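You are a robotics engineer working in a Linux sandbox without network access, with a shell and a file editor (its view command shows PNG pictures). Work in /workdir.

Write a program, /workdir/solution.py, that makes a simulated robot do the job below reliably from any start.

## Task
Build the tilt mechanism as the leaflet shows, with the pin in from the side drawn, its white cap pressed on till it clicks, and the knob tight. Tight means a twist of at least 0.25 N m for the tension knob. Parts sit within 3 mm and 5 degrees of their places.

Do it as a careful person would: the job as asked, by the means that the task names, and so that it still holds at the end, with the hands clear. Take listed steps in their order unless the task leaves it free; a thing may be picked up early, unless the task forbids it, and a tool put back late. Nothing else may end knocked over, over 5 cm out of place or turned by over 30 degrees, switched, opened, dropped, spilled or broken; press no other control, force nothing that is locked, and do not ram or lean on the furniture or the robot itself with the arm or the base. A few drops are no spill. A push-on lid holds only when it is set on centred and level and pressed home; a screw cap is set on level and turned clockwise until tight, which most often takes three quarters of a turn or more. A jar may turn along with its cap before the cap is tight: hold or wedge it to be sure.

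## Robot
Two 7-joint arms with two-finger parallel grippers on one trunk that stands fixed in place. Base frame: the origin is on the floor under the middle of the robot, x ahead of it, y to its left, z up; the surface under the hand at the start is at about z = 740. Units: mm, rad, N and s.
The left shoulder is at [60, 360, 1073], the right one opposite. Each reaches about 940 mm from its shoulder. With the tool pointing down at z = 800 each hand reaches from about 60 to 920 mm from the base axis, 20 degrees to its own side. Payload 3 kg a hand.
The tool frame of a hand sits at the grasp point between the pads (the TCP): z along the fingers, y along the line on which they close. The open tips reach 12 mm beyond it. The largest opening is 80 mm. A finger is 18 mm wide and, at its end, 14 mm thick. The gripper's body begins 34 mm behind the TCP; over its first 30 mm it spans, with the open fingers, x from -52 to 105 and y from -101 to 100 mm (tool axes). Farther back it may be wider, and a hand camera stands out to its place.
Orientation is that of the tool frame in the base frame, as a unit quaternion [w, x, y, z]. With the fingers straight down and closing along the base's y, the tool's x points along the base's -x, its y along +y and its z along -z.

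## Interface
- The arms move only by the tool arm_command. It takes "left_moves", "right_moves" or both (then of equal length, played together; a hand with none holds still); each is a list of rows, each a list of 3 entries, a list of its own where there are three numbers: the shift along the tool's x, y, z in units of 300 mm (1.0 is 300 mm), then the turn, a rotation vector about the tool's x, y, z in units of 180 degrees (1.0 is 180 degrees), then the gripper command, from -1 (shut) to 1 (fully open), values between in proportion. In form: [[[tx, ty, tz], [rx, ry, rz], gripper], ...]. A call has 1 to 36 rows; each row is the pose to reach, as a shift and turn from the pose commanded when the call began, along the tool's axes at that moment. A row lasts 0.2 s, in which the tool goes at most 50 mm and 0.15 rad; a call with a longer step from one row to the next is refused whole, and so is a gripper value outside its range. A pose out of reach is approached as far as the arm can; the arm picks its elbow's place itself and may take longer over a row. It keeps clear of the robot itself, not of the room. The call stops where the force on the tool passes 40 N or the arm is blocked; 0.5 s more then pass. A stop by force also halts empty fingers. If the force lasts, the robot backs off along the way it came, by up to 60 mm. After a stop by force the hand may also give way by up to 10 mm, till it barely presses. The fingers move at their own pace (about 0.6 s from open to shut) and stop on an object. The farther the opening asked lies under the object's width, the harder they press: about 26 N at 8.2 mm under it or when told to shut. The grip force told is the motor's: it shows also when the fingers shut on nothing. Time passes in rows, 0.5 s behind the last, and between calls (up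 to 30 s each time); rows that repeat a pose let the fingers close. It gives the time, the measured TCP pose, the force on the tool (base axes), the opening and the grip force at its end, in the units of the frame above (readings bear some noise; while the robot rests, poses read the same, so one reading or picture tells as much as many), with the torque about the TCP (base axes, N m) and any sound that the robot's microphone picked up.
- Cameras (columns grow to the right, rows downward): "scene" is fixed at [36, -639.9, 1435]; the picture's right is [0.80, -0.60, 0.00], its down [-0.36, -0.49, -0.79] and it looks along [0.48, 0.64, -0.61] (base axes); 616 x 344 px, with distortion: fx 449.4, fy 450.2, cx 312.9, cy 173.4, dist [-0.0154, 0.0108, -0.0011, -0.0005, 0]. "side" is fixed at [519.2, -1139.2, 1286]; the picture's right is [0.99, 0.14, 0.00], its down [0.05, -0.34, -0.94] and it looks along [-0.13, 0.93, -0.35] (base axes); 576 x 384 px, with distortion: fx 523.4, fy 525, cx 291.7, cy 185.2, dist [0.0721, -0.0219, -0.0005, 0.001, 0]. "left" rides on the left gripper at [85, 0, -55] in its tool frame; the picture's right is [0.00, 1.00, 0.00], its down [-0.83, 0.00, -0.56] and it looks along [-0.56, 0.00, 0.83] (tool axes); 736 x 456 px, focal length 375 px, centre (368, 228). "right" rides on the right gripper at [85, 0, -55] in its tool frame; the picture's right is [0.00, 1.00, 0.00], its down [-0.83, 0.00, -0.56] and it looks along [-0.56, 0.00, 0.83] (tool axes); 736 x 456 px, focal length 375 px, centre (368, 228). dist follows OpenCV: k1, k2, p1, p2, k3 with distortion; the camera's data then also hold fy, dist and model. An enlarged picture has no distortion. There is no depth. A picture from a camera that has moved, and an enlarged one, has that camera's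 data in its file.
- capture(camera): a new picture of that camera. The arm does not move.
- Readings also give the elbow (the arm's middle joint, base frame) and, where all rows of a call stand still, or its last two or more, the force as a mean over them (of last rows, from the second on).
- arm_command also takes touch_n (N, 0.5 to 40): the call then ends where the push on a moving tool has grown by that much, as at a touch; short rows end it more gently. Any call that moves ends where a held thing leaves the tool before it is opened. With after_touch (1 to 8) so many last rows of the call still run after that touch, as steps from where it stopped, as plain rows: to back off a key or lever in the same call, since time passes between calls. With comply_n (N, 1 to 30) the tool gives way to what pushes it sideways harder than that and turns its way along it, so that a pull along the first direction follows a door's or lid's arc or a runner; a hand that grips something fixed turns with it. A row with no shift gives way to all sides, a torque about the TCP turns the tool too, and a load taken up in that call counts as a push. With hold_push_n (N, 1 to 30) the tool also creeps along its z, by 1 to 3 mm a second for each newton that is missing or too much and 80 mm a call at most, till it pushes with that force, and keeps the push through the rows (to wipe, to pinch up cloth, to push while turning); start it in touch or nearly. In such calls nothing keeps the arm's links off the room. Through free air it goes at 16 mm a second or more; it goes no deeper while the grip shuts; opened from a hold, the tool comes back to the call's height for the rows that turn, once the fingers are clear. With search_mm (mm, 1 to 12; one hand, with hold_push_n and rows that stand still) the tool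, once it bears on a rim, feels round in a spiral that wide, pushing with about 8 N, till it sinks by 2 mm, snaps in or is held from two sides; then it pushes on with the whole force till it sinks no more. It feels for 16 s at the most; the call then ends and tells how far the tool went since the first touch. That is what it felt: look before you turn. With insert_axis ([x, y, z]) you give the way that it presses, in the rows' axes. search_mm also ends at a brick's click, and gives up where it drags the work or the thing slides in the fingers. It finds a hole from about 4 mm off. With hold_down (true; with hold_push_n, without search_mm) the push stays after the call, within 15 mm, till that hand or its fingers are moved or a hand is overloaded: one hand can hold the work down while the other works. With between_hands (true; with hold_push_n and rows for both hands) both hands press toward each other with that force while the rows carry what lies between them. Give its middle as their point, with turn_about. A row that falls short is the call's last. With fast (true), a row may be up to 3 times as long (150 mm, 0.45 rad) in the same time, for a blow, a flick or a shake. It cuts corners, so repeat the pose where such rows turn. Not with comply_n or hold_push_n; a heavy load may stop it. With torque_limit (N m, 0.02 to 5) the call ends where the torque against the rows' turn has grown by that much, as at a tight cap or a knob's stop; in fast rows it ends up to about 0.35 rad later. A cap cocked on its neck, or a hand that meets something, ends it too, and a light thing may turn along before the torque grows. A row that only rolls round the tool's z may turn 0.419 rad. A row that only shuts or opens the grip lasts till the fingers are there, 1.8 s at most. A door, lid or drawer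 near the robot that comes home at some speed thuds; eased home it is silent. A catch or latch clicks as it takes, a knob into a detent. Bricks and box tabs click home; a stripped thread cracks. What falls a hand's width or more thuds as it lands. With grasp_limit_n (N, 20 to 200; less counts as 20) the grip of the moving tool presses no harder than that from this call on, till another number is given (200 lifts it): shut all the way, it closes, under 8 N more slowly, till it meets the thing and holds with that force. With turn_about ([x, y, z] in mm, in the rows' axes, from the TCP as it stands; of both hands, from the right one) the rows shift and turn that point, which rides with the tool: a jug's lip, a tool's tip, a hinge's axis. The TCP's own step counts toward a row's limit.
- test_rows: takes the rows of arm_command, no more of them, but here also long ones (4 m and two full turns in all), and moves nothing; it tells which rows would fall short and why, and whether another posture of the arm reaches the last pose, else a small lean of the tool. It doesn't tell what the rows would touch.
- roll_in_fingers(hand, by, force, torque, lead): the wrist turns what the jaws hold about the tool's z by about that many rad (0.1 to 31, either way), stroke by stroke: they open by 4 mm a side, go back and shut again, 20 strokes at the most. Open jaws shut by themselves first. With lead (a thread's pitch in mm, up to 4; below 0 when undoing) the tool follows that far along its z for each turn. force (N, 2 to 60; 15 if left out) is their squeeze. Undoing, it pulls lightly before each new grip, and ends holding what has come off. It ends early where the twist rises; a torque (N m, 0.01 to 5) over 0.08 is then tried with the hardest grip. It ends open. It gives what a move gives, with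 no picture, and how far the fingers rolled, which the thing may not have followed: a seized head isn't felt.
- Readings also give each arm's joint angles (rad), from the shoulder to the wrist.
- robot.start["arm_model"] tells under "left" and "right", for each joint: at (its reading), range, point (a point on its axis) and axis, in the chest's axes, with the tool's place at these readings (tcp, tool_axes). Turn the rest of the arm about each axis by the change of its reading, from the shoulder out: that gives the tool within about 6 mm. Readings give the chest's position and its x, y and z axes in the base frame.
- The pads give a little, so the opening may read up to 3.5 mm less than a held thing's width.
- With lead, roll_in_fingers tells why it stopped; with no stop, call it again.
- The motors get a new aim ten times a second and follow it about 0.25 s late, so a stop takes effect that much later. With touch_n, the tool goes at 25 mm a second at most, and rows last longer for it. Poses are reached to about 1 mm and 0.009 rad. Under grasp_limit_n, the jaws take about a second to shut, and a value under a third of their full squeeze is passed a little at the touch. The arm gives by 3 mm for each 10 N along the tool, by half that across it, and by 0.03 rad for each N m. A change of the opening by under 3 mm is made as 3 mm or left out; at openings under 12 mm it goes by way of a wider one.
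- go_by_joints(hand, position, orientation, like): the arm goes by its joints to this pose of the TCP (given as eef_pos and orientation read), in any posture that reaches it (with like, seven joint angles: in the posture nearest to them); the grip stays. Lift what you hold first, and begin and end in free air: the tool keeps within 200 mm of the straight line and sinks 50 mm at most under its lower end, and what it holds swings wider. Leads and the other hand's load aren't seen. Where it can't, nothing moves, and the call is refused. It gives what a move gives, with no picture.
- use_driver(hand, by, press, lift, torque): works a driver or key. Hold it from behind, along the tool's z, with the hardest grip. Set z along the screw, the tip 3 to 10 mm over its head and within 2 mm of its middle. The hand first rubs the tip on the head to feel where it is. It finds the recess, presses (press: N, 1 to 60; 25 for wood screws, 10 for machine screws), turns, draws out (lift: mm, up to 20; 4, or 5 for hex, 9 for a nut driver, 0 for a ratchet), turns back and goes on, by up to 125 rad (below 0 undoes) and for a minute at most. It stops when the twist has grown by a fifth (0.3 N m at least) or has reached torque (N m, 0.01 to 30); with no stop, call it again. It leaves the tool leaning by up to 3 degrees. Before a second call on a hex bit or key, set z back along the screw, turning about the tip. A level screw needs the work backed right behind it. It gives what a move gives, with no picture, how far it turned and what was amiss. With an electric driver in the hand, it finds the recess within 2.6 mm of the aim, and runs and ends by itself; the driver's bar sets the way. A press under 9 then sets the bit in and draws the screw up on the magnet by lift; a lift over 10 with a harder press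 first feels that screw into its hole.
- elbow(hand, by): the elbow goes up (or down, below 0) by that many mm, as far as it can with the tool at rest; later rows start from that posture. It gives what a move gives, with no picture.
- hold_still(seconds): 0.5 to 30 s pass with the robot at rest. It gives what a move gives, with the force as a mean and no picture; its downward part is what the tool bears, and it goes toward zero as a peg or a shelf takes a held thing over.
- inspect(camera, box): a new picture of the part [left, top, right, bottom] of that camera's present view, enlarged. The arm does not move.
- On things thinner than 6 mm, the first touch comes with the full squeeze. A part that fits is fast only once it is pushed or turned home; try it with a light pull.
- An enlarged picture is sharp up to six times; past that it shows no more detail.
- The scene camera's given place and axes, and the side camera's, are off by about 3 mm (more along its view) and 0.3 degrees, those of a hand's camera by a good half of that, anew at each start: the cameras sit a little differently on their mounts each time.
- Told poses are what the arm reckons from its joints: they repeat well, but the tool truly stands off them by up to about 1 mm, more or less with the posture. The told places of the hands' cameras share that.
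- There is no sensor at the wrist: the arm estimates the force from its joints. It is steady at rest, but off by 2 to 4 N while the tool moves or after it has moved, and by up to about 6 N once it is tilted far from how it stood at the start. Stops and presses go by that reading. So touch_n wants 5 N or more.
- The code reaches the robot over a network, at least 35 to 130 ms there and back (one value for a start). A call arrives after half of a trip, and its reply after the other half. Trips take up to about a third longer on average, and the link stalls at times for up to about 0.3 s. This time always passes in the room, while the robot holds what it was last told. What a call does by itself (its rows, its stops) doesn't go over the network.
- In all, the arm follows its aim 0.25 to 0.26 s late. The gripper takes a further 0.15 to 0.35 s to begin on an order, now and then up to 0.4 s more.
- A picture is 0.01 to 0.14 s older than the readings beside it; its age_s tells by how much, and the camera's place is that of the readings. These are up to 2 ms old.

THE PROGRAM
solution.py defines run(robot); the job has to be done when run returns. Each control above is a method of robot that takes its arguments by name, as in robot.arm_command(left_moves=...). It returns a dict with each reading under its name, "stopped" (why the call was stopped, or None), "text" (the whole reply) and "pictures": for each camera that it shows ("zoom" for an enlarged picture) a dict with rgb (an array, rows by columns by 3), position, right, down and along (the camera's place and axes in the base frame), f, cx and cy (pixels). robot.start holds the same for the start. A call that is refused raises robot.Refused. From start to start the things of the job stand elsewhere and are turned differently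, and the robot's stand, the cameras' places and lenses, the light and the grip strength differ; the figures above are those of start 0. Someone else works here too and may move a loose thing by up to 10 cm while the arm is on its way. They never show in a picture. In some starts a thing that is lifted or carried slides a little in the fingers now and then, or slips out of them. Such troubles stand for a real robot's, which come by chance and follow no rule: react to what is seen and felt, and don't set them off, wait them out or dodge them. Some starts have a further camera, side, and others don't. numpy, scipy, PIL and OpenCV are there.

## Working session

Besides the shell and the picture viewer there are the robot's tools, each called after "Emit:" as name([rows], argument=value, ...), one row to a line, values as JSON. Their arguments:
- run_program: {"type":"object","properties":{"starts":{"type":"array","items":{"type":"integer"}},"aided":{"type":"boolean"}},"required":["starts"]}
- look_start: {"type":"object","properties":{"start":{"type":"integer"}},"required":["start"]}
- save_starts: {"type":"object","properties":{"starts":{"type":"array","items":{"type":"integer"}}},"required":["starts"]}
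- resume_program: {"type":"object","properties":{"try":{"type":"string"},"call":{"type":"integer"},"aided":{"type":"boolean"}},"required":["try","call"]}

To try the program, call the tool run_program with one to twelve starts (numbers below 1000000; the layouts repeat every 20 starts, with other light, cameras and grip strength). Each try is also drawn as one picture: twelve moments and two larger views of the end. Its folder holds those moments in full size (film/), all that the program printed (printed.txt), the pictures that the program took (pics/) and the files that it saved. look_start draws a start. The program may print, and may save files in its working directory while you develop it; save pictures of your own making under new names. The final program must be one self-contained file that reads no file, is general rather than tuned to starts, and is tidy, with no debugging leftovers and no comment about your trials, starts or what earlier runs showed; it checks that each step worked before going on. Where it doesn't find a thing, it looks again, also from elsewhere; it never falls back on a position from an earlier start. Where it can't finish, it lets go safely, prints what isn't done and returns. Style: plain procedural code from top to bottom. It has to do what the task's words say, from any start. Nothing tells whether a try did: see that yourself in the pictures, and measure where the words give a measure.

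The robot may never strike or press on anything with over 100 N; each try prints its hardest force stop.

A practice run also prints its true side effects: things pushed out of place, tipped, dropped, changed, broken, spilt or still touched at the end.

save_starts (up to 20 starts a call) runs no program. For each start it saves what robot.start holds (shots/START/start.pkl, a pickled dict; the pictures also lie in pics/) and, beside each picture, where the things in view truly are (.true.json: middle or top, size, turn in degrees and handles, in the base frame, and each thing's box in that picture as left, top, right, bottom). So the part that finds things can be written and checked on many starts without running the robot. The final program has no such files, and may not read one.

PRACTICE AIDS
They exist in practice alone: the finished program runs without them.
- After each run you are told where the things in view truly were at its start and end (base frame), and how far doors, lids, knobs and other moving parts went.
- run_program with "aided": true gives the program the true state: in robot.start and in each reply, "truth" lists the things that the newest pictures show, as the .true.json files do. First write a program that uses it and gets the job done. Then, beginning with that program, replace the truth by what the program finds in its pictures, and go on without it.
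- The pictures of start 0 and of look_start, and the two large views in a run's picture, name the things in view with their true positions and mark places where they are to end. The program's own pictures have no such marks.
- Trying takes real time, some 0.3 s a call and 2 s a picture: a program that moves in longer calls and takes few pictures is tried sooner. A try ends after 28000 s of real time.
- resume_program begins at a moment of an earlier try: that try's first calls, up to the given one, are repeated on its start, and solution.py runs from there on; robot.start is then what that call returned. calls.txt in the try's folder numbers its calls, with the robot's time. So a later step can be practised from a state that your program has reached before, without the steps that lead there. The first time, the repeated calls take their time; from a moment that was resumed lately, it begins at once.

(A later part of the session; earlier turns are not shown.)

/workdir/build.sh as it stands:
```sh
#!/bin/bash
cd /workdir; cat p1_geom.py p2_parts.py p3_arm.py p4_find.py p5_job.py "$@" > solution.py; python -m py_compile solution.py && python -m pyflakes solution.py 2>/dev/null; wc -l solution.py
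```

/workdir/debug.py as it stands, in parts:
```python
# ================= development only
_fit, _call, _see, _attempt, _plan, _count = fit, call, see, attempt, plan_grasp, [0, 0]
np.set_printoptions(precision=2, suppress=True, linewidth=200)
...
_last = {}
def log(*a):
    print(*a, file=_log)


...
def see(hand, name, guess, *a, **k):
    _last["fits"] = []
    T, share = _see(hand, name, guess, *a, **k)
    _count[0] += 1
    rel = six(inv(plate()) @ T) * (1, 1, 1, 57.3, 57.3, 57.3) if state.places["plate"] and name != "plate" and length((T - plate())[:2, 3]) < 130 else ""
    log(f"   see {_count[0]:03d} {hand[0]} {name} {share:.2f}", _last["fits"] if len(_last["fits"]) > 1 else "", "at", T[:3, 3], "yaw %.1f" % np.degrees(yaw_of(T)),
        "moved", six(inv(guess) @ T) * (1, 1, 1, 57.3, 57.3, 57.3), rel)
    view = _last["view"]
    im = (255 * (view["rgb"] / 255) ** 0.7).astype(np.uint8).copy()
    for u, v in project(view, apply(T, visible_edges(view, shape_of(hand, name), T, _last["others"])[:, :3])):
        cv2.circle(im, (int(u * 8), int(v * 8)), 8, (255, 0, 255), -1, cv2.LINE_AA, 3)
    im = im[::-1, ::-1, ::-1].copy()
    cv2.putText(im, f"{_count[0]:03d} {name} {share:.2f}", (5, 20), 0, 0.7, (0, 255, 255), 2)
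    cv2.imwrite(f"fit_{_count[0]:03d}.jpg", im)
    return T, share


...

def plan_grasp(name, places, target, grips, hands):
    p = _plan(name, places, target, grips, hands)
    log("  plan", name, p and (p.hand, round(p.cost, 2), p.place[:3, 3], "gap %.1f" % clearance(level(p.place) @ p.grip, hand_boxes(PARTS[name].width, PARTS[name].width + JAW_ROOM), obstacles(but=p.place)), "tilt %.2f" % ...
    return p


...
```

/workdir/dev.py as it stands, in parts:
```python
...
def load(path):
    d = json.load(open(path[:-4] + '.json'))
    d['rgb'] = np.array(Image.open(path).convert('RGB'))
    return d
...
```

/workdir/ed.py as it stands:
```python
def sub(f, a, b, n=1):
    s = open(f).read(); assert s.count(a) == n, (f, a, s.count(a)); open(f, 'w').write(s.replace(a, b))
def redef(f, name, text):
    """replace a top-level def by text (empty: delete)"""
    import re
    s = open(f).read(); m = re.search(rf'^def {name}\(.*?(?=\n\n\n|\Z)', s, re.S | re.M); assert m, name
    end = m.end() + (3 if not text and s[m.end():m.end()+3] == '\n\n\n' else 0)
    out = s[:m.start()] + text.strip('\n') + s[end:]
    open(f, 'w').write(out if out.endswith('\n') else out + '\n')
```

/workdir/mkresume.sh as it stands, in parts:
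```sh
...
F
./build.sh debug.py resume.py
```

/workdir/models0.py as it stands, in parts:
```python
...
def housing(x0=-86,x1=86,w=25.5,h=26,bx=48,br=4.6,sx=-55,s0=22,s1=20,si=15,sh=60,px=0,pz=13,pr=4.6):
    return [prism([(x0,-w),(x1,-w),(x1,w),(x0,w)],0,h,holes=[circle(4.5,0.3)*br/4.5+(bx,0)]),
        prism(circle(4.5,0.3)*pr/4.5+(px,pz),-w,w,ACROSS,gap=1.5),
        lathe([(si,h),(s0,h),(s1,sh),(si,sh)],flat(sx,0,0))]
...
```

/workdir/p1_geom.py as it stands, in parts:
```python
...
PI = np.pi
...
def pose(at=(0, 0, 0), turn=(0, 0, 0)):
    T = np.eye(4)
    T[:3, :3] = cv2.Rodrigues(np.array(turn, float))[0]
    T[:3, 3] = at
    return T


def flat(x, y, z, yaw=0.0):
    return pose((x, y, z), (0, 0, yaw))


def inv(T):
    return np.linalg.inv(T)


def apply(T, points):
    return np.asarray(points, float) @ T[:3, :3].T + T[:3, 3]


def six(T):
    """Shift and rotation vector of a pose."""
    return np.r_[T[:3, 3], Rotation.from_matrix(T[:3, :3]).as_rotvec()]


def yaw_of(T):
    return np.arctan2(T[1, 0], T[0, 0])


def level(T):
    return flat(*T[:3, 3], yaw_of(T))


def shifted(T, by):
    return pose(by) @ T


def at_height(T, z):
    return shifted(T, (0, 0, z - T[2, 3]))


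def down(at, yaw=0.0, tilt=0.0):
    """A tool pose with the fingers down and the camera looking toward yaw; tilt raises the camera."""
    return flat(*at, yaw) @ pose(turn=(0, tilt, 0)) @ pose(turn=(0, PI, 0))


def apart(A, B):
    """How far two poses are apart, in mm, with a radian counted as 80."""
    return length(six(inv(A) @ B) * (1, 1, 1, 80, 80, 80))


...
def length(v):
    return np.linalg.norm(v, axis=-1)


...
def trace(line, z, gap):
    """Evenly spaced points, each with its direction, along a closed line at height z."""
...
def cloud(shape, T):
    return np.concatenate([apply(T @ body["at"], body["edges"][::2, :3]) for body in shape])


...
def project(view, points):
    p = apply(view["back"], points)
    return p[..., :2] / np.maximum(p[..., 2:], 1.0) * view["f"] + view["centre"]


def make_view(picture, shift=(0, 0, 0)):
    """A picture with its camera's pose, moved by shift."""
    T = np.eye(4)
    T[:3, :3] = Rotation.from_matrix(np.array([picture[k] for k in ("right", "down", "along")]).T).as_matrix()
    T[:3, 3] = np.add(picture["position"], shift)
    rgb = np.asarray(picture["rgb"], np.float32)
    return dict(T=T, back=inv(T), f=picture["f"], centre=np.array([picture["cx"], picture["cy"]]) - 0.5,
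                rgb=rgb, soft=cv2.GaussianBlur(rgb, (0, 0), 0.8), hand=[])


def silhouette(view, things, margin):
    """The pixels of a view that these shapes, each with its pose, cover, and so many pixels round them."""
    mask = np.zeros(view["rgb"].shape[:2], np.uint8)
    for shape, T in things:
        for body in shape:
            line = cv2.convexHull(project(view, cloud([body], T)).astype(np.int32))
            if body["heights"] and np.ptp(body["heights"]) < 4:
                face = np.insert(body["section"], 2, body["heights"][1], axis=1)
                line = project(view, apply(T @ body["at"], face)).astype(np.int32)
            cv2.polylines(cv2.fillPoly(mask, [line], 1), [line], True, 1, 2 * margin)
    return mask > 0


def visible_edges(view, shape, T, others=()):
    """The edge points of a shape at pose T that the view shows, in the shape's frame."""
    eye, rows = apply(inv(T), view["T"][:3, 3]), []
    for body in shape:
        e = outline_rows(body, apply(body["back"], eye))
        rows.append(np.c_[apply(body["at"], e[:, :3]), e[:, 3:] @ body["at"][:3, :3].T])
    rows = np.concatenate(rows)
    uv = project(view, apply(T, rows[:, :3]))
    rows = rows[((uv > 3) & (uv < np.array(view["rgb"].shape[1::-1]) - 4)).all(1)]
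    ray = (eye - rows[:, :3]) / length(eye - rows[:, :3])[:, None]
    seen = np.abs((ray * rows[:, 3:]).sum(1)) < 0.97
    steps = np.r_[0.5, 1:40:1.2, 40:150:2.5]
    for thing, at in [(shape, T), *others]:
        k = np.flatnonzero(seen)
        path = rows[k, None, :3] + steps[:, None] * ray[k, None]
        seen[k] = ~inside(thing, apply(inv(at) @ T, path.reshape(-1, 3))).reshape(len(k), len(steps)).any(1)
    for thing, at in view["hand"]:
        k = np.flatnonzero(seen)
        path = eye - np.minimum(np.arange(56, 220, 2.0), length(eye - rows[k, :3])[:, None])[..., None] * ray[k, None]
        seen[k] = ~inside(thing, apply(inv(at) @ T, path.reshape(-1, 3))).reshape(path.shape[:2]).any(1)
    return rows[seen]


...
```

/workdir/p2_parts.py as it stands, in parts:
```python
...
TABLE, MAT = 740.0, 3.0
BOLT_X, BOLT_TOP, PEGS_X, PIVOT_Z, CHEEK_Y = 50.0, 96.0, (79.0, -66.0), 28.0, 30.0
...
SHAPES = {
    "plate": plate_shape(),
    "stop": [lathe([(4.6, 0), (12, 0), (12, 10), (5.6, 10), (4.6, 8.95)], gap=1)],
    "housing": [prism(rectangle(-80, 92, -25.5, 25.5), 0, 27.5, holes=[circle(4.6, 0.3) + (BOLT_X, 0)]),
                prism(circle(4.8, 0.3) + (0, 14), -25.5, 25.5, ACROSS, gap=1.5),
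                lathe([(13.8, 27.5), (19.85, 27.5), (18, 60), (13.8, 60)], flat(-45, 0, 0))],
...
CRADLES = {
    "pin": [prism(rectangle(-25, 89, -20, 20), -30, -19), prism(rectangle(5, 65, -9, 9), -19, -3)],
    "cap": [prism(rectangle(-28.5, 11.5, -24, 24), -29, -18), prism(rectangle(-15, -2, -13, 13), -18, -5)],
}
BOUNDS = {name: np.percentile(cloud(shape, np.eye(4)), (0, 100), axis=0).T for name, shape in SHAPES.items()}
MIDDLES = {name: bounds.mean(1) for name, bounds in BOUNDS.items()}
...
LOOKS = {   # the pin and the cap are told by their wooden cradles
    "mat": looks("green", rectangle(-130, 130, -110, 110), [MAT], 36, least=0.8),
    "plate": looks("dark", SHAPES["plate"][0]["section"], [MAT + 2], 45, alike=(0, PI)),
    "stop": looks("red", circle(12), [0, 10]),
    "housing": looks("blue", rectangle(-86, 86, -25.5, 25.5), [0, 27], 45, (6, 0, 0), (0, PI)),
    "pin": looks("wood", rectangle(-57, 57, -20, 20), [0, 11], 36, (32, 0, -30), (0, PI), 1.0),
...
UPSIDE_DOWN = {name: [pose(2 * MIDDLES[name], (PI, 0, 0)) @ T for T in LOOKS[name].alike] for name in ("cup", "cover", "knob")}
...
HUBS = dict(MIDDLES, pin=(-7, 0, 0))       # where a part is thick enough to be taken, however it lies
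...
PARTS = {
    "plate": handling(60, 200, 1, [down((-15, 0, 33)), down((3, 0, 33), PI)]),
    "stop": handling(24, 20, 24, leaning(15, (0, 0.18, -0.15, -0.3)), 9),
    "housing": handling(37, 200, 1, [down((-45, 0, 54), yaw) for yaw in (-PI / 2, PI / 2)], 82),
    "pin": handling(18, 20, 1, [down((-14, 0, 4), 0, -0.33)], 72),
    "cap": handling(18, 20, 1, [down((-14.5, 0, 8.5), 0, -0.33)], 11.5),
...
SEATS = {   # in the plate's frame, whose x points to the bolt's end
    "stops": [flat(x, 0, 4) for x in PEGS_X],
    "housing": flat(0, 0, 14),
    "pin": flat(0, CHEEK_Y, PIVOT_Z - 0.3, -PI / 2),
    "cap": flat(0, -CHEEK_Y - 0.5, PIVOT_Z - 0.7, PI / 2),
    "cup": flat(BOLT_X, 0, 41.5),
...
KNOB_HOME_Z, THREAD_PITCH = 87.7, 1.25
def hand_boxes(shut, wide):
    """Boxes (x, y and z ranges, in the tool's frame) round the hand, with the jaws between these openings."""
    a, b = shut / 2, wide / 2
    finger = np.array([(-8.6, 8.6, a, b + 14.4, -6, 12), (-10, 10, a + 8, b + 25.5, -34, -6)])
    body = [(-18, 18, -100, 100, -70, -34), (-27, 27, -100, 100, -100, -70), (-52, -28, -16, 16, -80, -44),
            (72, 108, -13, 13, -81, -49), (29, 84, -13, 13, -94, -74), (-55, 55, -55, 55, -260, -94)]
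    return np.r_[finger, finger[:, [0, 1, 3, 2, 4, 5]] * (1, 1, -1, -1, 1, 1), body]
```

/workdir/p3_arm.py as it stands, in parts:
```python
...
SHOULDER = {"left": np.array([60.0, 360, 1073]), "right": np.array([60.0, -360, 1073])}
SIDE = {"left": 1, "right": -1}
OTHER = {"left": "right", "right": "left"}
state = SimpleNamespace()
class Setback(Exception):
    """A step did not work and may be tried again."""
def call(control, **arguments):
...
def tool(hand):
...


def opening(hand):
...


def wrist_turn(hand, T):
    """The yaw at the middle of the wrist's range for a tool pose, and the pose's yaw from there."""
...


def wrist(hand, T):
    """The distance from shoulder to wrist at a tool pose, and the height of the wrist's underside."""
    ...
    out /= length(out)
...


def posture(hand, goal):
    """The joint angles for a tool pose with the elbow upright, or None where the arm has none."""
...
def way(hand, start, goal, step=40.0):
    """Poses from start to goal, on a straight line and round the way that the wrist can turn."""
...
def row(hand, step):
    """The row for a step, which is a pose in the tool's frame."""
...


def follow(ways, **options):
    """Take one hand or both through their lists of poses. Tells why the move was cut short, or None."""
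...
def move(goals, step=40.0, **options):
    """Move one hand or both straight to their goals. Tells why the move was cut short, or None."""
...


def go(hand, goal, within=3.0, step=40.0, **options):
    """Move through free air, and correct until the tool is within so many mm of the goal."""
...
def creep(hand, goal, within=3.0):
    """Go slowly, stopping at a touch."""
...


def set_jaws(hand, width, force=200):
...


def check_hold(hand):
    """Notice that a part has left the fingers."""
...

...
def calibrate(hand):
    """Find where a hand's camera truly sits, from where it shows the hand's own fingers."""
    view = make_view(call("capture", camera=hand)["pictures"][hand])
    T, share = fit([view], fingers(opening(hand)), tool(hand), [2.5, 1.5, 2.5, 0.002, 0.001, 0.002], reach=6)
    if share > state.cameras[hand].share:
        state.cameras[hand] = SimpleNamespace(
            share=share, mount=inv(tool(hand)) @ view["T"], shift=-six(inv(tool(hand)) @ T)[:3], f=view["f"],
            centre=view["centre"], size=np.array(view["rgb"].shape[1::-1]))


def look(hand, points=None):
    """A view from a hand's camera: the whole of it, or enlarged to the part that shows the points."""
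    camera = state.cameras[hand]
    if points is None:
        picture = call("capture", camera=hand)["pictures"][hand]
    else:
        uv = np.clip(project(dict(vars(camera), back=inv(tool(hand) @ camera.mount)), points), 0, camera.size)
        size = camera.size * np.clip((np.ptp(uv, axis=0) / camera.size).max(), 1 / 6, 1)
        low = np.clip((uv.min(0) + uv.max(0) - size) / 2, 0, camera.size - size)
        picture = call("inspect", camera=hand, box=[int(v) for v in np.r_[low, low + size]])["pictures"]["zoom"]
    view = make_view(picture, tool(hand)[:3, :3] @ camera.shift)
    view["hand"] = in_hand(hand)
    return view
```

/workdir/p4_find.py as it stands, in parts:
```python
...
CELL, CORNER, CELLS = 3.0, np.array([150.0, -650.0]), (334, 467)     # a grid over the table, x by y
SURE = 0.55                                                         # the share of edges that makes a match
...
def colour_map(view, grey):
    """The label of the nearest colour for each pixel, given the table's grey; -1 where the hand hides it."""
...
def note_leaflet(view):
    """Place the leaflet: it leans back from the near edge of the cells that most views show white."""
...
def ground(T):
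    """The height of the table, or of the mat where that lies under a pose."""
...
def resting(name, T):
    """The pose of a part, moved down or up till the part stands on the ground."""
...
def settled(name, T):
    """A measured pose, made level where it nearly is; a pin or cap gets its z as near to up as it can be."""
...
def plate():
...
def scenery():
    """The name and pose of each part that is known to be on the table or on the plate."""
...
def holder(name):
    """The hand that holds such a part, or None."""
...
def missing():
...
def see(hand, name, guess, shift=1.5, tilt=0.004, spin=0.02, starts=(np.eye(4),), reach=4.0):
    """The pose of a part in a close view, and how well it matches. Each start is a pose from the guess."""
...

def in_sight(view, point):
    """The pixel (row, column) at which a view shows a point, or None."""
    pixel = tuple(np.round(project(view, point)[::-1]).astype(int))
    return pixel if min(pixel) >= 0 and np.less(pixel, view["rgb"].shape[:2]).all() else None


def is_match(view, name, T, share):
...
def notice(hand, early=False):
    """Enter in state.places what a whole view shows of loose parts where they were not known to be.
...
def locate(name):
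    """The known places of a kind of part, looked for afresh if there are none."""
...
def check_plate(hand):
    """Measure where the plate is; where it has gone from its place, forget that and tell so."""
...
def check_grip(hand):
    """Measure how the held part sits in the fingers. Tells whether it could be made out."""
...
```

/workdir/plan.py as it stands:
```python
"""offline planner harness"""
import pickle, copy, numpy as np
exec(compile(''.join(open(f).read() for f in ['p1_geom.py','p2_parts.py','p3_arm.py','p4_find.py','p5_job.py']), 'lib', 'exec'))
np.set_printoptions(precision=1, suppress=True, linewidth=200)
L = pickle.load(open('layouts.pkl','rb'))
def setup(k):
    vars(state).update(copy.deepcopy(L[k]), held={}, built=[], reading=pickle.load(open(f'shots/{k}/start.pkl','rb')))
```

```bash
cd /workdir && cat > p5_job.py <<'E'


# ---------------------------------------------------------------- planning

OVER_ALL = TABLE + MAT + BOLT_TOP + 27      # at this height an empty hand is clear of every part
JAW_ROOM = 14                               # the jaws open this much wider than a part
YAWS = np.array([0, 1, -1, 2, -2, 3, -3, 4, -4, 5, -5, 6]) * PI / 6


def obstacles(but=None):
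    return np.concatenate([state.leaflet] + [cloud(CRADLES[name], T) for name, T in state.cradles.items()]
                          + [cloud(SHAPES[name], T) for name, T in scenery() if T is not but])


def clearance(T, boxes, points):
    """The distance, up to 20 mm, from boxes that are given in the frame T to the nearest of the points."""
    p = apply(inv(T), points)
    p = p[((p > boxes[:, ::2].min(0) - 20) & (p < boxes[:, 1::2].max(0) + 20)).all(1), None]
    return length(np.maximum(np.maximum(boxes[:, ::2] - p, p - boxes[:, 1::2]), 0)).min(initial=20)


def lowest(T):
    """The height of the lowest corner of a hand at tool pose T."""
    return T[2, 3] + (hand_boxes(0, 80).reshape(-1, 3, 2) * T[2, :3, None]).min(2).sum(1).min()


def off_ground(T):
    """The tool pose, raised as far as it takes to keep the hand off the ground."""
    return shifted(T, (0, 0, max(0, ground(T) + 1.2 - lowest(T))))


def rest_pose(hand):
    return down((540, state.places["mat"][0][1, 3] + SIDE[hand] * 380, 1050))


def easiest(hand, name, poses, points):
    """The cost and the number of the tool pose that the arm reaches best, with the most room round it."""
    boxes, costs = hand_boxes(PARTS[name].width, PARTS[name].width + JAW_ROOM), []
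    for T in poses:
        gap, (stretch, underside) = clearance(T, boxes, points), wrist(hand, T)
        usable = stretch < 705 and underside > TABLE + 50 and length((T - rest_pose(OTHER[hand]))[:2, 3]) > 230
        costs.append(4 * max(0, 1 - gap / 16) ** 2 + 6 * (gap < 2) + 0.15 * wrist_turn(hand, T)[1] ** 2
                     + (stretch / 700) ** 8 + apart(tool(hand), T) / 1000 if usable else np.inf)
    for k in np.argsort(costs):
        if costs[k] < np.inf and all(posture(hand, shifted(poses[k], (0, 0, up))) is not None for up in (0, 110)):
            return costs[k], k
    return np.inf, 0


def cheapest(plans):
    return min((plan for plan in plans if plan.cost < np.inf), key=lambda plan: plan.cost, default=None)


def plan_grasp(name, places, target, grips, hands):
    """The best way to take a part from one of the places to the target (None: anywhere), or None."""
    folds, plans = PARTS[name].folds, []
    for place in places:
        points = obstacles(but=place)
        for hand in hands:
            for rank, grip in enumerate(grips):
                cost, k = easiest(hand, name, [place @ fold @ grip for fold in folds], points)
                if target is not None and cost < np.inf:
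                    cost += easiest(hand, name, [target @ fold @ grip for fold in folds], points)[0]
                plans.append(SimpleNamespace(cost=cost + 0.4 * rank, hand=hand, place=place, grip=folds[k] @ grip,
                                             ready=target is not None, lean=np.eye(4)))
    return cheapest(plans)


def plan_righting(name, place):
    """The best way to take a part that lies tipped over so that tilting the hand turns it toward upright, or None."""
    axis, points, plans = place[:3, 0 if name in CRADLES else 2], obstacles(but=place), []
    period = 2 * PI if name in UPSIDE_DOWN else PI
    for yaw in np.arctan2(axis[1], axis[0]) + (YAWS if abs(axis[2]) > 0.95 else np.array([0, PI])):
        pitch = np.arctan2(axis[:2] @ (np.cos(yaw), np.sin(yaw)), axis[2]) - PI / 2 * (name in CRADLES)
        for tilt in (-0.55, -0.4, -0.2, 0, 0.3, 0.6, 0.9):
            aimed = down(apply(place, HUBS[name]), yaw, tilt)
            grasp, wanted = off_ground(aimed), tilt - pitch + period * np.arange(-1, 3)
            left_over = np.abs(wanted - np.clip(wanted, -0.55, 1.2))
            last = np.clip(wanted[left_over.argmin()], -0.55, 1.2)
            extra = 3 * left_over.min() + 3 * max(0, last - 1) + 0.3 * abs(last) + (apart(grasp, aimed) / 10) ** 4
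            plans += [SimpleNamespace(cost=easiest(hand, name, [grasp], points)[0] + extra, hand=hand, place=place,
                                      grip=inv(place) @ grasp, ready=False,
                                      lean=pose(turn=six(down((0, 0, 0), 0, last) @ inv(grasp) @ place)[3:])) for hand in SIDE]
    return cheapest(plans)


def plan_pick(name, target, grips, hands):
    """The best way to take a part to the target, or else to take it at all."""
    places = locate(name)
    upright = [T for T in places if T[2, 2] > 0.97 or name in ("plate", "housing")]
    plan = plan_grasp(name, upright, target, grips, hands) or plan_grasp(name, upright, None, PARTS[name].grips, SIDE)
    plan = plan or name not in ("plate", "housing") and plan_righting(name, places[0])
    if not plan:
        raise Setback(f"neither hand can take the {name}")
    return plan


def free_places(name, lean):
    """Poses on the bare table beside the mat where a part that leans so has room, the nearest to the mat first."""
    mat, near = state.places["mat"][0], cKDTree(obstacles()[:, :2])
    spots = [(x, y) for x in range(-170, 71, 30) for y in range(-300, 301, 30)]
    for spot in sorted(spots, key=lambda spot: length(np.add(spot, (60, 0)))):
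        for yaw in YAWS:
            T = resting(name, flat(*(mat[:2, 3] + spot), 0, yaw) @ lean @ pose(-MIDDLES[name]))
            outline = cloud(SHAPES[name], T)[::3]
            off_mat = (np.abs(apply(inv(mat), outline)[:, :2]) > (138, 118)).any(1).all()
            if off_mat and near.query(outline[:, :2])[0].min() > 25:
                yield T


def work_place():
    """Where the plate is to stand: on the mat, bolt end away, with room round it and in both arms' reach."""
    mat, near = state.places["mat"][0], cKDTree(obstacles(but=next(iter(state.places["plate"]), None))[:, :2])
    outline = trace(SHAPES["plate"][0]["section"], 0, 6)[:, :2]
    sides = np.array([(x, y) for x in (-30, 0, 30) for y in (-90, -60, 60, 90)])

    def cost(at):
        gaps = np.array([near.query(at + points)[0].min() for points in (outline, sides)])
        far = [length(at + (BOLT_X, 0) - shoulder[:2]) - 740 for shoulder in SHOULDER.values()]
        return length(at - mat[:2, 3]) + 3 * max(0, *far) + np.maximum(0, 25 - gaps) ** 2 @ (1, 0.3)
    spots = [mat[:2, 3] + (x, y) for x in range(-66, 31, 6) for y in range(-60, 61, 6)]
    return flat(*min(spots, key=cost), TABLE + MAT)


# ---------------------------------------------------------------- carrying

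def rise(hand, z):
    if tool(hand)[2, 3] < z - 3:
        go(hand, at_height(tool(hand), z), 6)


def raise_elbow(hand):
    """Bring an elbow that has drifted sideways back upright, high above the work."""
    if abs(state.reading[hand + "_joint angles"][2]) > 0.6:
        rise(hand, 950)
        q = posture(hand, tool(hand))
        if q is not None:
            call("go_by_joints", hand=hand, position=state.reading[hand + "_eef_pos"],
                 orientation=state.reading[hand + "_orientation"], like=q.tolist())
            check_hold(hand)


def clear_height(hand, T, points):
    """The least height at which the hand passes a pose: over everything if it is empty, else low over what is there."""
    bodies, z = [(np.eye(4), hand_boxes(0, 80))], OVER_ALL
    if hand in state.held:
        held = state.held[hand]
        bodies.append((held.pose, BOUNDS[held.name].reshape(1, 6)))
        z = T[2, 3] + TABLE + 22 - min(lowest(T), cloud(SHAPES[held.name], T @ held.pose)[:, 2].min())
    while z < 1060 and min(clearance(at_height(T, z) @ at, boxes, points) for at, boxes in bodies) < 12:
        z += 6
    return z


def travel(hand, goal):
    """Go across to the goal, or to the least clear height above it, rising where something is in the way."""
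    raise_elbow(hand)
    points, poses = obstacles(), [tool(hand)] + way(hand, tool(hand), goal, 22 if hand in state.held else 36)
    z = np.array([clear_height(hand, T, points) for T in poses])
    end = at_height(goal, max(z[-1], goal[2, 3]))
    z[0], z[-1] = max(z[0], tool(hand)[2, 3]), end[2, 3]
    z = np.max([z, np.r_[z[1:], 0], np.r_[0, z[:-1]]], 0)
    z = np.minimum(np.maximum.accumulate(z), np.maximum.accumulate(z[::-1])[::-1])
    z = [np.max(z - 24 * np.abs(np.arange(len(z)) - k)) for k in range(len(z))]
    rise(hand, z[0])
    stopped = follow({hand: [at_height(T, height) for T, height in zip(poses[1:], z[1:])]})
    if stopped:
        raise Setback(f"the {hand} hand was stopped on its way: {stopped}")
    raise_elbow(hand)
    if apart(tool(hand), end) > 6:
        go(hand, end, 6, 20)


def rest(hand):
    if apart(tool(hand), rest_pose(hand)) > 10:
        travel(hand, rest_pose(hand))


def forget(name, place):
    state.places[name] = [old for old in state.places[name] if old is not place]


def hover_over(name, target, grips, hands):
    """Bring a hand over a part, and see that it is there. Tells the plan for taking it."""
    for looks_taken in range(7):
        plan = plan_pick(name, target, grips, hands)
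        hand, grasp = plan.hand, plan.place @ plan.grip
        if looks_taken and apart(tool(hand), at_height(grasp, tool(hand)[2, 3])) < 30:
            return plan
        rest(OTHER[hand])
        state.jaws[hand] = 80.0
        travel(hand, grasp)
        if in_sight(camera_view(hand), apply(plan.place, MIDDLES[name]) - (0, 0, 15)):
            T, share = see(hand, name, plan.place, 2.5, spin=0.04, starts=LOOKS[name].alike, reach=5)
            forget(name, plan.place)
            state.places[name] += [settled(name, T)] * (share > SURE)
        notice(hand)
    raise Setback(f"the {name} does not stay in its place")


def pick_up(name, target, grips, hands):
    """Take a part, if possible in a grip in which it can reach the target. Tells the hand."""
    plan, part = hover_over(name, target, grips, hands), PARTS[name]
    hand = plan.hand
    set_jaws(hand, part.width + JAW_ROOM)
    creep(hand, shifted(off_ground(plan.place @ plan.grip), (0, 0, 28)))
    T, share = see(hand, name, plan.place)
    if share < SURE - 0.05 or apart(T, plan.place) > 10:
        forget(name, plan.place)
        raise Setback(f"the {name} is not under the hand")
    T = settled(name, T)
    grasp = off_ground(shifted(plan.place @ plan.grip, apply(T, HUBS[name]) - apply(plan.place, HUBS[name]))
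                       if abs(T[2, 2]) < 0.97 else T @ plan.grip)
    if name in CRADLES:
        set_jaws(hand, part.width + 4)      # the fingers pass over the lugs of a cradle, not beside them
    move({hand: grasp}, 10, touch_n=8)
    if apart(tool(hand), grasp) > 4:
        raise Setback(f"the fingers met something beside the {name}")
    set_jaws(hand, part.width + 4)
    set_jaws(hand, 0, 20)
    if not -5 < opening(hand) - part.width < 9:
        set_jaws(hand, part.width + JAW_ROOM)
        raise Setback(f"the fingers missed the {name}")
    if part.force > 20:
        set_jaws(hand, 0, part.force)
    taken = inv(tool(hand)) @ T
    state.held[hand] = SimpleNamespace(name=name, pose=taken, taken=taken, source=T, ready=plan.ready, lean=plan.lean)
    forget(name, plan.place)
    return hand


def let_go(hand):
    """Open the jaws and go straight up. Tells where the part was left."""
    held = state.held.pop(hand)
    T = tool(hand) @ held.pose
    set_jaws(hand, opening(hand) + JAW_ROOM - 2)
    go(hand, shifted(tool(hand), (0, 0, 55)), 6, 20)
    return T


def set_down(hand, place):
    """Carry the held part to a place, lower it till it or the hand is down, and let it go."""
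    held = state.held[hand]
    travel(hand, off_ground(place @ inv(held.pose)))
    seen = check_grip(hand)
    goal = off_ground(shifted(place, (0, 0, -1.5)) @ inv(held.pose))
    if seen:
        creep(hand, at_height(goal, max(tool(hand)[2, 3], goal[2, 3] + 10)), 6)
    move({hand: goal}, 5, touch_n=8)
    if seen and tool(hand)[2, 3] > goal[2, 3] + 7:
        go(hand, shifted(tool(hand), (0, 0, 60)), 6, 20)
        notice(hand)
        raise Setback(f"something is in the way of the {held.name}")
    state.places[held.name].append(resting(held.name, level(let_go(hand))))


def put_aside(hand, will_do=lambda place: True):
    """Set the held part down on a free place that will do, or else where it came from."""
    held, points = state.held[hand], obstacles()
    places = (T for T in free_places(held.name, held.lean)
              if easiest(hand, held.name, [off_ground(T @ inv(held.pose))], points)[0] < 2
              and will_do(resting(held.name, level(T))))
    set_down(hand, next(places, held.source))


def fetch(name, target, grips=None, hands=SIDE):
    """Get a part in hand for the target, if need be by way of a place from which it can be taken so."""
    grips = grips or PARTS[name].grips
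    for _ in range(5):
        hand = holder(name) or pick_up(name, target, grips, hands)
        if state.held[hand].ready:
            return hand
        put_aside(hand, lambda place: plan_grasp(name, [place], target, grips, hands))
    raise Setback(f"the {name} can't be taken so that it reaches its place")


# ---------------------------------------------------------------- the steps of the leaflet

NUDGES = [(0, 0), (0, 0), (1, 0), (-1, 0), (0, 1), (0, -1)]      # mm off the aim, try after try


def place_plate():
    """Stand the plate so that the left hand reaches the pin's side and the right hand the cap's."""
    if not holder("plate") and apart(locate("plate")[0], work_place()) < 12:
        return
    place = work_place()
    hand = fetch("plate", place)
    set_down(hand, place)
    check_plate(hand)
    if apart(plate(), place) > 20:
        raise Setback("the plate does not stand where it should")


def short_of(name, seat, by):
    """The pose of a part that has this far to go to its seat."""
    return plate() @ seat @ pose((-by, 0, 0) if name in CRADLES else (0, 0, by))


def still_to_go(name, seat, T):
    """How far a part at pose T has to go to its seat, and how far it is off the line that leads there."""
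    x, y, z = (inv(plate() @ seat) @ T)[:3, 3]
    return (-x, np.hypot(y, z)) if name in CRADLES else (z, np.hypot(x, y))


def held_short(hand, seat):
    """How far the held part has to go to its seat."""
    return still_to_go(state.held[hand].name, seat, tool(hand) @ state.held[hand].pose)[0]


def tool_short_of(hand, seat, by):
    return short_of(state.held[hand].name, seat, by) @ inv(state.held[hand].pose)


def line_up(hand, seat):
    """Bring the held part in line with its seat, a little before it meets anything. Tells the seat as it is aimed at."""
    held = state.held[hand]
    folds, back = PARTS[held.name].folds, PARTS[held.name].entry + 12
    to_go, aside = still_to_go(held.name, seat, tool(hand) @ held.pose)
    if aside < 6 and -3 < to_go < back - 3:
        go(hand, shifted(tool(hand), (short_of(held.name, seat, back) - short_of(held.name, seat, to_go))[:3, 3]), 6, 10)
    cost, k = easiest(hand, held.name, [tool_short_of(hand, seat @ fold, 0) for fold in folds], obstacles())
    seat, held.ready = seat @ folds[k], cost < np.inf
    if not held.ready:
        raise Setback(f"the {hand} hand can't bring the {held.name} to its place")
    if apart(tool(hand), tool_short_of(hand, seat, back)) > 25:
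        travel(hand, tool_short_of(hand, seat, back))
    for _ in range(3):
        check_plate(hand)
        held.ready = check_grip(hand) and (np.abs(six(held.pose @ inv(held.taken))) < (7, 7, 7, 0.2, 0.2, 0.2)).all()
        if not held.ready:
            raise Setback(f"the {held.name} has shifted in the fingers")
        if apart(tool(hand), tool_short_of(hand, seat, back)) < 10:
            break
        creep(hand, at_height(tool_short_of(hand, seat, back), tool(hand)[2, 3]), 6)
        creep(hand, tool_short_of(hand, seat, back))
    return seat


def lower_onto(hand, seat):
    """Lower the held part over its peg or the bolt, down to its seat."""
    name = state.held[hand].name
    part = PARTS[name]
    for nudge in NUDGES:
        aim = pose((*nudge, 0)) @ line_up(hand, seat)
        creep(hand, tool_short_of(hand, aim, part.entry + 3), 0.8)
        for push in (8, 16):
            move({hand: tool_short_of(hand, aim, part.drop - 1.5)}, 10, touch_n=push)
            if held_short(hand, aim) < part.drop + 2:
                return
            if held_short(hand, aim) > part.entry - 4:
                break
    raise Setback(f"the {name} does not go on")


def check_seated(hand, name, seat, last):
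    """Look whether a part that left the fingers at pose last is in its seat; if it isn't, it counts as loose again."""
    seat = seat @ flat(0, 0, 0, yaw_of(inv(plate() @ seat) @ last) * (len(PARTS[name].folds) > 1))
    state.built.append((name, seat))
    check_plate(hand)
    T, share = see(hand, name, plate() @ seat, tilt=0.03)
    if share < SURE:
        on_the_way = [inv(plate() @ seat) @ short_of(name, seat, by) for by in np.arange(0, PARTS[name].entry + 6, 6)]
        T, share = max((T, share), see(hand, name, plate() @ seat, 3, 0.1, starts=on_the_way, reach=6), key=lambda m: m[1])
    off = six(inv(plate() @ seat) @ T)
    if share < SURE - 0.1 or length(off[:3]) > 3 or length(off[3:5]) > 0.08:
        state.built.pop()
        state.places[name] += [settled(name, T)] * (share > SURE)
        raise Setback(f"the {name} is not in its seat")


def is_built(name, seat):
    """Whether a part is in its seat already; one that slipped out of the fingers there may have gone into it."""
    locate("plate")
    hand, last = state.slipped.pop(name, (None, None))
    if hand and still_to_go(name, seat, last)[1] < 15:
        check_seated(hand, name, seat, last)
    return any(kind == name and length((T - seat)[:2, 3]) < 10 for kind, T in state.built)


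def stack(name, seat):
    """Fetch a part that goes on from above, and seat it."""
    if not is_built(name, seat):
        hand = fetch(name, short_of(name, seat, PARTS[name].drop))
        lower_onto(hand, seat)
        check_seated(hand, name, seat, let_go(hand))


def slide_in(hand, seat, stages, enough):
    """Push the held pin or cap toward its seat in stages, looking after each whether the plate gave way instead,
    till it has no more than enough to go; then open the jaws. Tells where it was left."""
    held = state.held[hand]
    for sideways, up in NUDGES:
        aim = line_up(hand, seat) @ pose((0, sideways, up))
        outside = tool(hand)
        creep(hand, tool_short_of(hand, aim, PARTS[held.name].entry + 3.5), 0.8)
        try:
            for stage in stages:
                move({hand: tool_short_of(hand, aim, stage)}, 10, touch_n=9)
                check_plate(hand)
                if held_short(hand, aim) > stage + 3:
                    break
            if held_short(hand, aim) < enough:
                return let_go(hand)
        finally:
            if hand in state.held:
                go(hand, outside, 6, 10)
    raise Setback(f"the {held.name} does not slide to its place")


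def fingertips_at(name, gap):
    """The tool pose with the shut fingertips this far behind the seated pin's head or the cap."""
    return short_of(name, SEATS[name], gap + 11.2 - BOUNDS[name][0, 0]) @ down((0, 0, 6.2), 0, -0.33)


def bring_fingertips(hand, name):
    """Set the shut fingertips against the pin's head or the cap."""
    set_jaws(hand, 0, 20)
    if apart(tool(hand), fingertips_at(name, 0)) > 25:
        travel(hand, fingertips_at(name, 14))
        check_plate(hand)
        creep(hand, fingertips_at(name, 14))
        check_plate(hand)
    move({hand: fingertips_at(name, 0.3)}, 10, touch_n=8)


def insert_pin():
    """Push the pin from the left through cheeks and housing."""
    seat = SEATS["pin"]
    if not is_built("pin", seat):
        hand = fetch("pin", plate() @ seat, hands=["left"])
        last = slide_in(hand, seat, (PARTS["pin"].entry - 13, 30, 6, -0.5), 9)
        if still_to_go("pin", seat, last)[0] > 1.5:
            bring_fingertips(hand, "pin")
            go(hand, shifted(fingertips_at("pin", 5), (0, 0, 50)), 6, 20)
        check_seated(hand, "pin", seat, last)


def fit_cap():
    """Slide the cap on the pin's tip, and press head and cap together between the fingertips till it clicks."""
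    seat = SEATS["cap"]
    if not is_built("cap", seat):
        line_up(fetch("cap", plate() @ seat, hands=["right"]), seat)
        bring_fingertips("left", "pin")
        state.clicked = False
        slide_in("right", seat, (0,), PARTS["cap"].entry - 6)
        state.built.append(("cap", seat))
    bring_fingertips("left", "pin")
    bring_fingertips("right", "cap")
    inward = {hand: -SIDE[hand] * plate()[:3, 1] for hand in SIDE}
    for _ in range(14):
        squeeze = np.mean([-inward[hand] @ state.reading[hand + "_force"] for hand in SIDE])
        if state.clicked or abs(squeeze) > 33:
            break
        call("arm_command", **{hand + "_moves": [row(hand, pose(0.8 * inward[hand] @ tool(hand)[:3, :3]))] * 2
                               for hand in SIDE})
    move({hand: shifted(tool(hand), -15 * inward[hand]) for hand in SIDE}, 10)
    state.jaws.update(left=40, right=40)
    move({hand: shifted(tool(hand), (0, 0, 50)) for hand in SIDE}, 20)
    state.built.pop()
    check_seated("right", "cap", seat, plate() @ seat)
    if not state.clicked:
        raise Setback("the cap has not clicked")


def straddle_knob(hand):
    """Put the open fingers on two opposite flats of the knob, in the middle of the wrist's range.
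    Tells how far the knob has to go down its thread."""
    set_jaws(hand, 68)
    check_plate(hand)
    last = plate() @ state.built[-1][1]
    knob, share = see(hand, "knob", last, 2, 0.02, starts=LOOKS["knob"].alike, reach=5)
    if share < SURE - 0.1:
        state.built.pop()
        state.slipped["knob"] = hand, last
        raise Setback("the knob is not seen on the bolt")
    state.built[-1] = "knob", inv(plate()) @ knob
    grasps = [level(knob) @ fold @ PARTS["knob"].grips[0] for fold in PARTS["knob"].folds]
    grasp = min(grasps, key=lambda T: abs(wrist_turn(hand, T)[1] - 0.5))
    if length((tool(hand) - grasp)[:2, 3]) > 8:
        travel(hand, shifted(grasp, (0, 0, 35)))
    creep(hand, grasp, 1.2)
    return (knob - plate())[2, 3] - KNOB_HOME_Z


def roll(hand, by):
    stopped = call("roll_in_fingers", hand=hand, by=by, force=20, torque=0.35, lead=THREAD_PITCH)["stopped"]
    state.jaws[hand] = min(80, opening(hand))
    state.built[-1] = "knob", inv(plate()) @ level(tool(hand) @ inv(PARTS["knob"].grips[0]))
    return stopped


def twist(hand, samples):
    return np.mean([call("hold_still", seconds=0.5)[hand + "_torque"][2] for _ in range(samples)])


def fit_knob():
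    """Set the knob on the bolt, run it down, and turn it, bearing down to keep the plate still, till it is tight."""
    if not is_built("knob", SEATS["knob"]):
        hand = state.turning_hand = fetch("knob", plate() @ SEATS["knob"], PARTS["knob"].grips[:1])
        lower_onto(hand, SEATS["knob"])
        state.built.append(("knob", inv(plate()) @ tool(hand) @ state.held.pop(hand).pose))
        roll(hand, 2 * PI)
    hand = state.turning_hand
    for _ in range(8):
        to_turn = straddle_knob(hand) / THREAD_PITCH * 2 * PI
        if roll(hand, float(np.clip(to_turn + 3, 3, 16))) and to_turn < 14:
            break
    for _ in range(6):
        if straddle_knob(hand) > 2:
            raise Setback("the knob has not run down the bolt")
        unloaded = twist(hand, 4)
        set_jaws(hand, PARTS["knob"].width + 4)
        set_jaws(hand, 0, 20)
        set_jaws(hand, 0)
        for _ in range(9):
            call("arm_command", hold_push_n=22,
                 **{hand + "_moves": [row(hand, flat(0, 0, 0, a)) for a in (0, 0, 0.05, 0.1, 0.15, 0.15)]})
            if twist(hand, 4) - unloaded > 0.45 and twist(hand, 12) - unloaded > 0.55:
                set_jaws(hand, 68)
                return rise(hand, OVER_ALL + 56)
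    raise Setback("the knob does not get tight")


# ---------------------------------------------------------------- the job

def clear_hands():
    """After a setback, lift both hands off the work, and open those that are empty."""
    for hand in SIDE:
        try:
            if hand not in state.held and opening(hand) > 3:
                set_jaws(hand, max(opening(hand) + 4, state.jaws[hand]))
            rise(hand, clear_height(hand, tool(hand), obstacles()))
            if hand not in state.held:
                set_jaws(hand, 80)
        except Setback as why:
            print(why)


def attempt(what, step, *arguments):
    """Do a step, again after each setback. Tells whether it worked."""
    for _ in range(8):
        try:
            step(*arguments)
            return True
        except Setback as why:
            print(f"{what}: {why}")
            clear_hands()
    return False


def leave():
    """Put down what is still held, and take the hands away."""
    for hand in list(state.held):
        put_aside(hand)
    for hand in SIDE:
        rest(hand) if state.places["mat"] else rise(hand, 1050)


def begin(robot):
    vars(state).update(
        robot=robot, reading=robot.start, jaws={hand: 80.0 for hand in SIDE}, clicked=False, turning_hand="right",
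        cameras={hand: SimpleNamespace(share=-1) for hand in SIDE}, grey={}, white=np.zeros(CELLS), mat_score=0,
        places={name: [] for name in LOOKS}, cradles={}, leaflet=np.zeros((0, 3)), held={}, slipped={}, built=[])
    state.aim = {hand: tool(hand) for hand in SIDE}
    for hand in SIDE:
        calibrate(hand)


STEPS = [("finding the parts", survey, 3),
         ("placing the plate", place_plate),
         ("the first rubber stop", stack, "stop", SEATS["stops"][0]),
         ("the second rubber stop", stack, "stop", SEATS["stops"][1]),
         ("the housing", stack, "housing", SEATS["housing"]),
         ("the pin", insert_pin),
         ("the cap", fit_cap),
         ("the cup", stack, "cup", SEATS["cup"]),
         ("the spring", stack, "spring", SEATS["spring"]),
         ("the cover", stack, "cover", SEATS["cover"]),
         ("the knob", fit_knob)]


def run(robot):
    begin(robot)
    steps = list(STEPS)
    while steps and attempt(*steps[0]):
        steps.pop(0)
    attempt("leaving", leave)
    print("Not done: " + ", ".join(step[0] for step in steps) if steps else "The tilt mechanism is built.")
E
cat > /tmp/e2.py <<'E'
import sys; sys.path.insert(0,'/workdir')
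from ed import *
sub('p3_arm.py', '''def look(hand, points=None):''', '''def camera_view(hand):
    """The geometry of the view that a hand's camera has now."""
    return dict(vars(state.cameras[hand]), back=inv(tool(hand) @ state.cameras[hand].mount))


def look(hand, points=None):''')
sub('p3_arm.py', '''project(dict(vars(camera), back=inv(tool(hand) @ camera.mount)), points)''', '''project(camera_view(hand), points)''')
sub('p3_arm.py', '''            centre=view["centre"], size=np.array(view["rgb"].shape[1::-1]))''', '''            centre=view["centre"], size=view["size"])''')
sub('p1_geom.py', '''                rgb=rgb, soft=''', '''                size=np.array(rgb.shape[1::-1]), soft=''')
sub('p1_geom.py', '''(uv < np.array(view["rgb"].shape[1::-1]) - 4)''', '''(uv < view["size"] - 4)''')
sub('p1_geom.py', '''np.zeros(view["rgb"].shape[:2], np.uint8)''', '''np.zeros(view["size"][::-1], np.uint8)''')
redef('p4_find.py', 'in_sight', '''
def in_sight(view, point):
    """The pixel (row, column) at which a view shows a point, or None."""
    pixel = np.round(project(view, point)).astype(int)
    return tuple(pixel[::-1]) if ((pixel >= 0) & (pixel < view["size"])).all() else None
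''')
sub('debug.py', '''(view["rgb"] / 255)''', '''(view["soft"] / 255)''')
sub('debug.py', '''def plan_grasp(name, places, target, grips, hands):
    p = _plan(name, places, target, grips, hands)
    log("  plan", name, p and (p.hand, round(p.cost, 2), p.place[:3, 3], "gap %.1f" % clearance(level(p.place) @ p.grip, hand_boxes(PARTS[name].width, PARTS[name].width + JAW_ROOM), obstacles(but=p.place)), "tilt %.2f" % np.arccos(min(1, -p.grip[2, 2]))))''',
'''def plan_pick(name, *a):
    p = _plan(name, *a)
    G = p.place @ p.grip
    log("  plan", name, p.hand, "ready" if p.ready else "RELAY", "cost %.2f" % p.cost, p.place[:3, 3], "up", p.place[2, :3], "gap %.1f" % clearance(G, hand_boxes(PARTS[name].width, PARTS[name].width + JAW_ROOM), obstacles(but=p.place)), "tilt %.2f" % np.arcsin(G[2, 0]), "lean", p.lean[2, :3])''')
sub('debug.py', 'attempt, plan_grasp, [0, 0]', 'attempt, plan_pick, [0, 0]')
sub('debug.py', '''_last["fits"] if len(_last["fits"]) > 1 else ""''', '''sorted(_last["fits"])[::-1][1:4] if len(_last["fits"]) > 1 else ""''')
E
python /tmp/e2.py && ./build.sh debug.py; grep -n '"rgb"' p*.py debug.py
```

```text
1558 solution.py
p1_geom.py:193:    rgb = np.asarray(picture["rgb"], np.float32)
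```

```bash
cd /workdir && cat > /tmp/e3.py <<'E'
import sys; sys.path.insert(0,'/workdir')
from ed import *
f='p5_job.py'
sub(f, '''ready=target is not None, lean=np.eye(4)))''', '''ready=target is not None, last_tilt=None))''')
sub(f, '''    for yaw in np.arctan2(axis[1], axis[0]) + (YAWS if abs(axis[2]) > 0.95 else np.array([0, PI])):''',
 '''    for yaw in YAWS if abs(axis[2]) > 0.95 else np.arctan2(axis[1], axis[0]) + np.array([0, PI]):''')
sub(f, '''                                      grip=inv(place) @ grasp, ready=False,
                                      lean=pose(turn=six(down((0, 0, 0), 0, last) @ inv(grasp) @ place)[3:])) for hand in SIDE]''',
 '''                                      grip=inv(place) @ grasp, ready=False, last_tilt=last) for hand in SIDE]''')
sub(f, '''    state.held[hand] = SimpleNamespace(name=name, pose=taken, taken=taken, source=T, ready=plan.ready, lean=plan.lean)''',
 '''    lean = np.eye(4) if plan.last_tilt is None else pose(turn=six(down((0, 0, 0), 0, plan.last_tilt) @ taken)[3:])
    state.held[hand] = SimpleNamespace(name=name, pose=taken, taken=taken, source=T, ready=plan.ready, lean=lean)''')
sub(f, '''def forget(''', '''def approach(hand, goal):
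    """Travel to the goal with the other hand out of the way."""
    rest(OTHER[hand])
    travel(hand, goal)


def forget(''')
sub(f, '''        rest(OTHER[hand])
        state.jaws[hand] = 80.0
        travel(hand, grasp)''', '''        state.jaws[hand] = 80.0
        approach(hand, grasp)''')
sub(f, '''    travel(hand, off_ground(place @ inv(held.pose)))''', '''    approach(hand, off_ground(place @ inv(held.pose)))''')
sub(f, '''        travel(hand, tool_short_of(hand, seat, back))''', '''        approach(hand, tool_short_of(hand, seat, back))''')
sub(f, '''    state.built.pop()
    check_seated("right", "cap", seat, plate() @ seat)
    if not state.clicked:
        raise Setback("the cap has not clicked")''', '''    check_plate("right")
    T, share = see("right", "cap", plate() @ seat, tilt=0.03)
    if not state.clicked or share > SURE and still_to_go("cap", seat, T)[0] > 2.5:
        state.clicked, state.slipped["cap"] = False, ("right", plate() @ state.built.pop()[1])
        raise Setback("the cap has not clicked home")''')
sub(f, '''    set_jaws(hand, 68)
    check_plate(hand)
    last = plate() @ state.built[-1][1]
    knob,''', '''    set_jaws(hand, 68)
    if length((tool(hand) - plate() @ SEATS["knob"])[:2, 3]) > 12:
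        approach(hand, plate() @ SEATS["knob"] @ down((0, 0, 60)))
    check_plate(hand)
    last = plate() @ state.built[-1][1]
    knob,''')
sub(f, '''    if length((tool(hand) - grasp)[:2, 3]) > 8:
        travel(hand, shifted(grasp, (0, 0, 35)))
''', '')
sub('debug.py', '''"lean", p.lean[2, :3])''', '''"last", p.last_tilt)''')
E
python /tmp/e3.py && ./build.sh debug.py && cat > t15.py <<'E'
from plan import *
import time
from dev import save
FULL = dict(plate="seat plate", stop="rubber stop", housing="rocker housing", pin="pivot pin", cap="pin cap", cup="spring cup", spring="tilt spring", cover="spring cover", knob="tension knob")
np.set_printoptions(precision=2)
def fix(v):
    v['soft'] = cv2.GaussianBlur(v['rgb'].astype(np.float32),(0,0),.8); v['size'] = np.array(v['rgb'].shape[1::-1]); return v
_see = see; ims = []
def see(hand, name, guess, *a, **k):
    t0 = time.process_time(); T, s = _see(hand, name, guess, *a, **k)
    print('    see', name, '%.2f' % s, apply(T, MIDDLES[name]), 'up', T[2,:3], len(k.get('starts', [1])), 'zoom' if cur['z'] else 'whole', '%.1fs' % (time.process_time() - t0)); return T, s
cur = {}
def look(hand, points=None):
    r = cur['r']; cur['z'] = False
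    if points is not None:
        c = (points.min(0) + points.max(0)) / 2
        near = sorted(r['zooms'], key=lambda tz: length(np.array(tz[0]['centre'])[:2] - c[:2]))
        if near and length(np.array(near[0][0]['centre'])[:2] - c[:2]) < 30:
            cur['z'] = True; return dict(fix(near[0][1]))
    return dict(fix(r['view']))
def in_hand(hand): return []
for s, k in ((121,1),(123,3),(128,8)):
    d = pickle.load(open(f'runs/026_start{s}/drops.pkl','rb'))
    L0 = L[k]['places']
    vars(state).update(places={n: [] for n in LOOKS}, cradles={n: L0[n][0] for n in CRADLES}, held={}, built=[], grey={}, white=np.zeros(CELLS), mat_score=0, leaflet=np.zeros((0,3)))
    for r in d['rec'][:2]:
        cur['r'] = r; state.grey[r['hand']] = r['grey']; v = look(0); v['labels'] = colour_map(v, r['grey']); note_leaflet(v)
    for r in d['rec']:
        cur['r'] = r; print(s, r['hand'], missing()); notice(r['hand'])
    print('==>', missing())
    pickle.dump(dict(places=state.places, cradles=state.cradles, leaflet=state.leaflet), open(f'/tmp/fallen{k}.pkl','wb'))
E
python t15.py 2>&1 | cut -c1-130
```

```text
1564 solution.py
121 left ['plate', 'stop', 'housing', 'pin', 'cap', 'cup', 'spring', 'cover', 'knob']
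Traceback (most recent call last):
  File "/workdir/t15.py", line 29, in <module>
    cur['r'] = r; print(s, r['hand'], missing()); notice(r['hand'])
                                                  ~~~~~~^^^^^^^^^^^
  File "lib", line 826, in notice
  File "lib", line 596, in look
AttributeError: 'types.SimpleNamespace' object has no attribute 'cameras'
```

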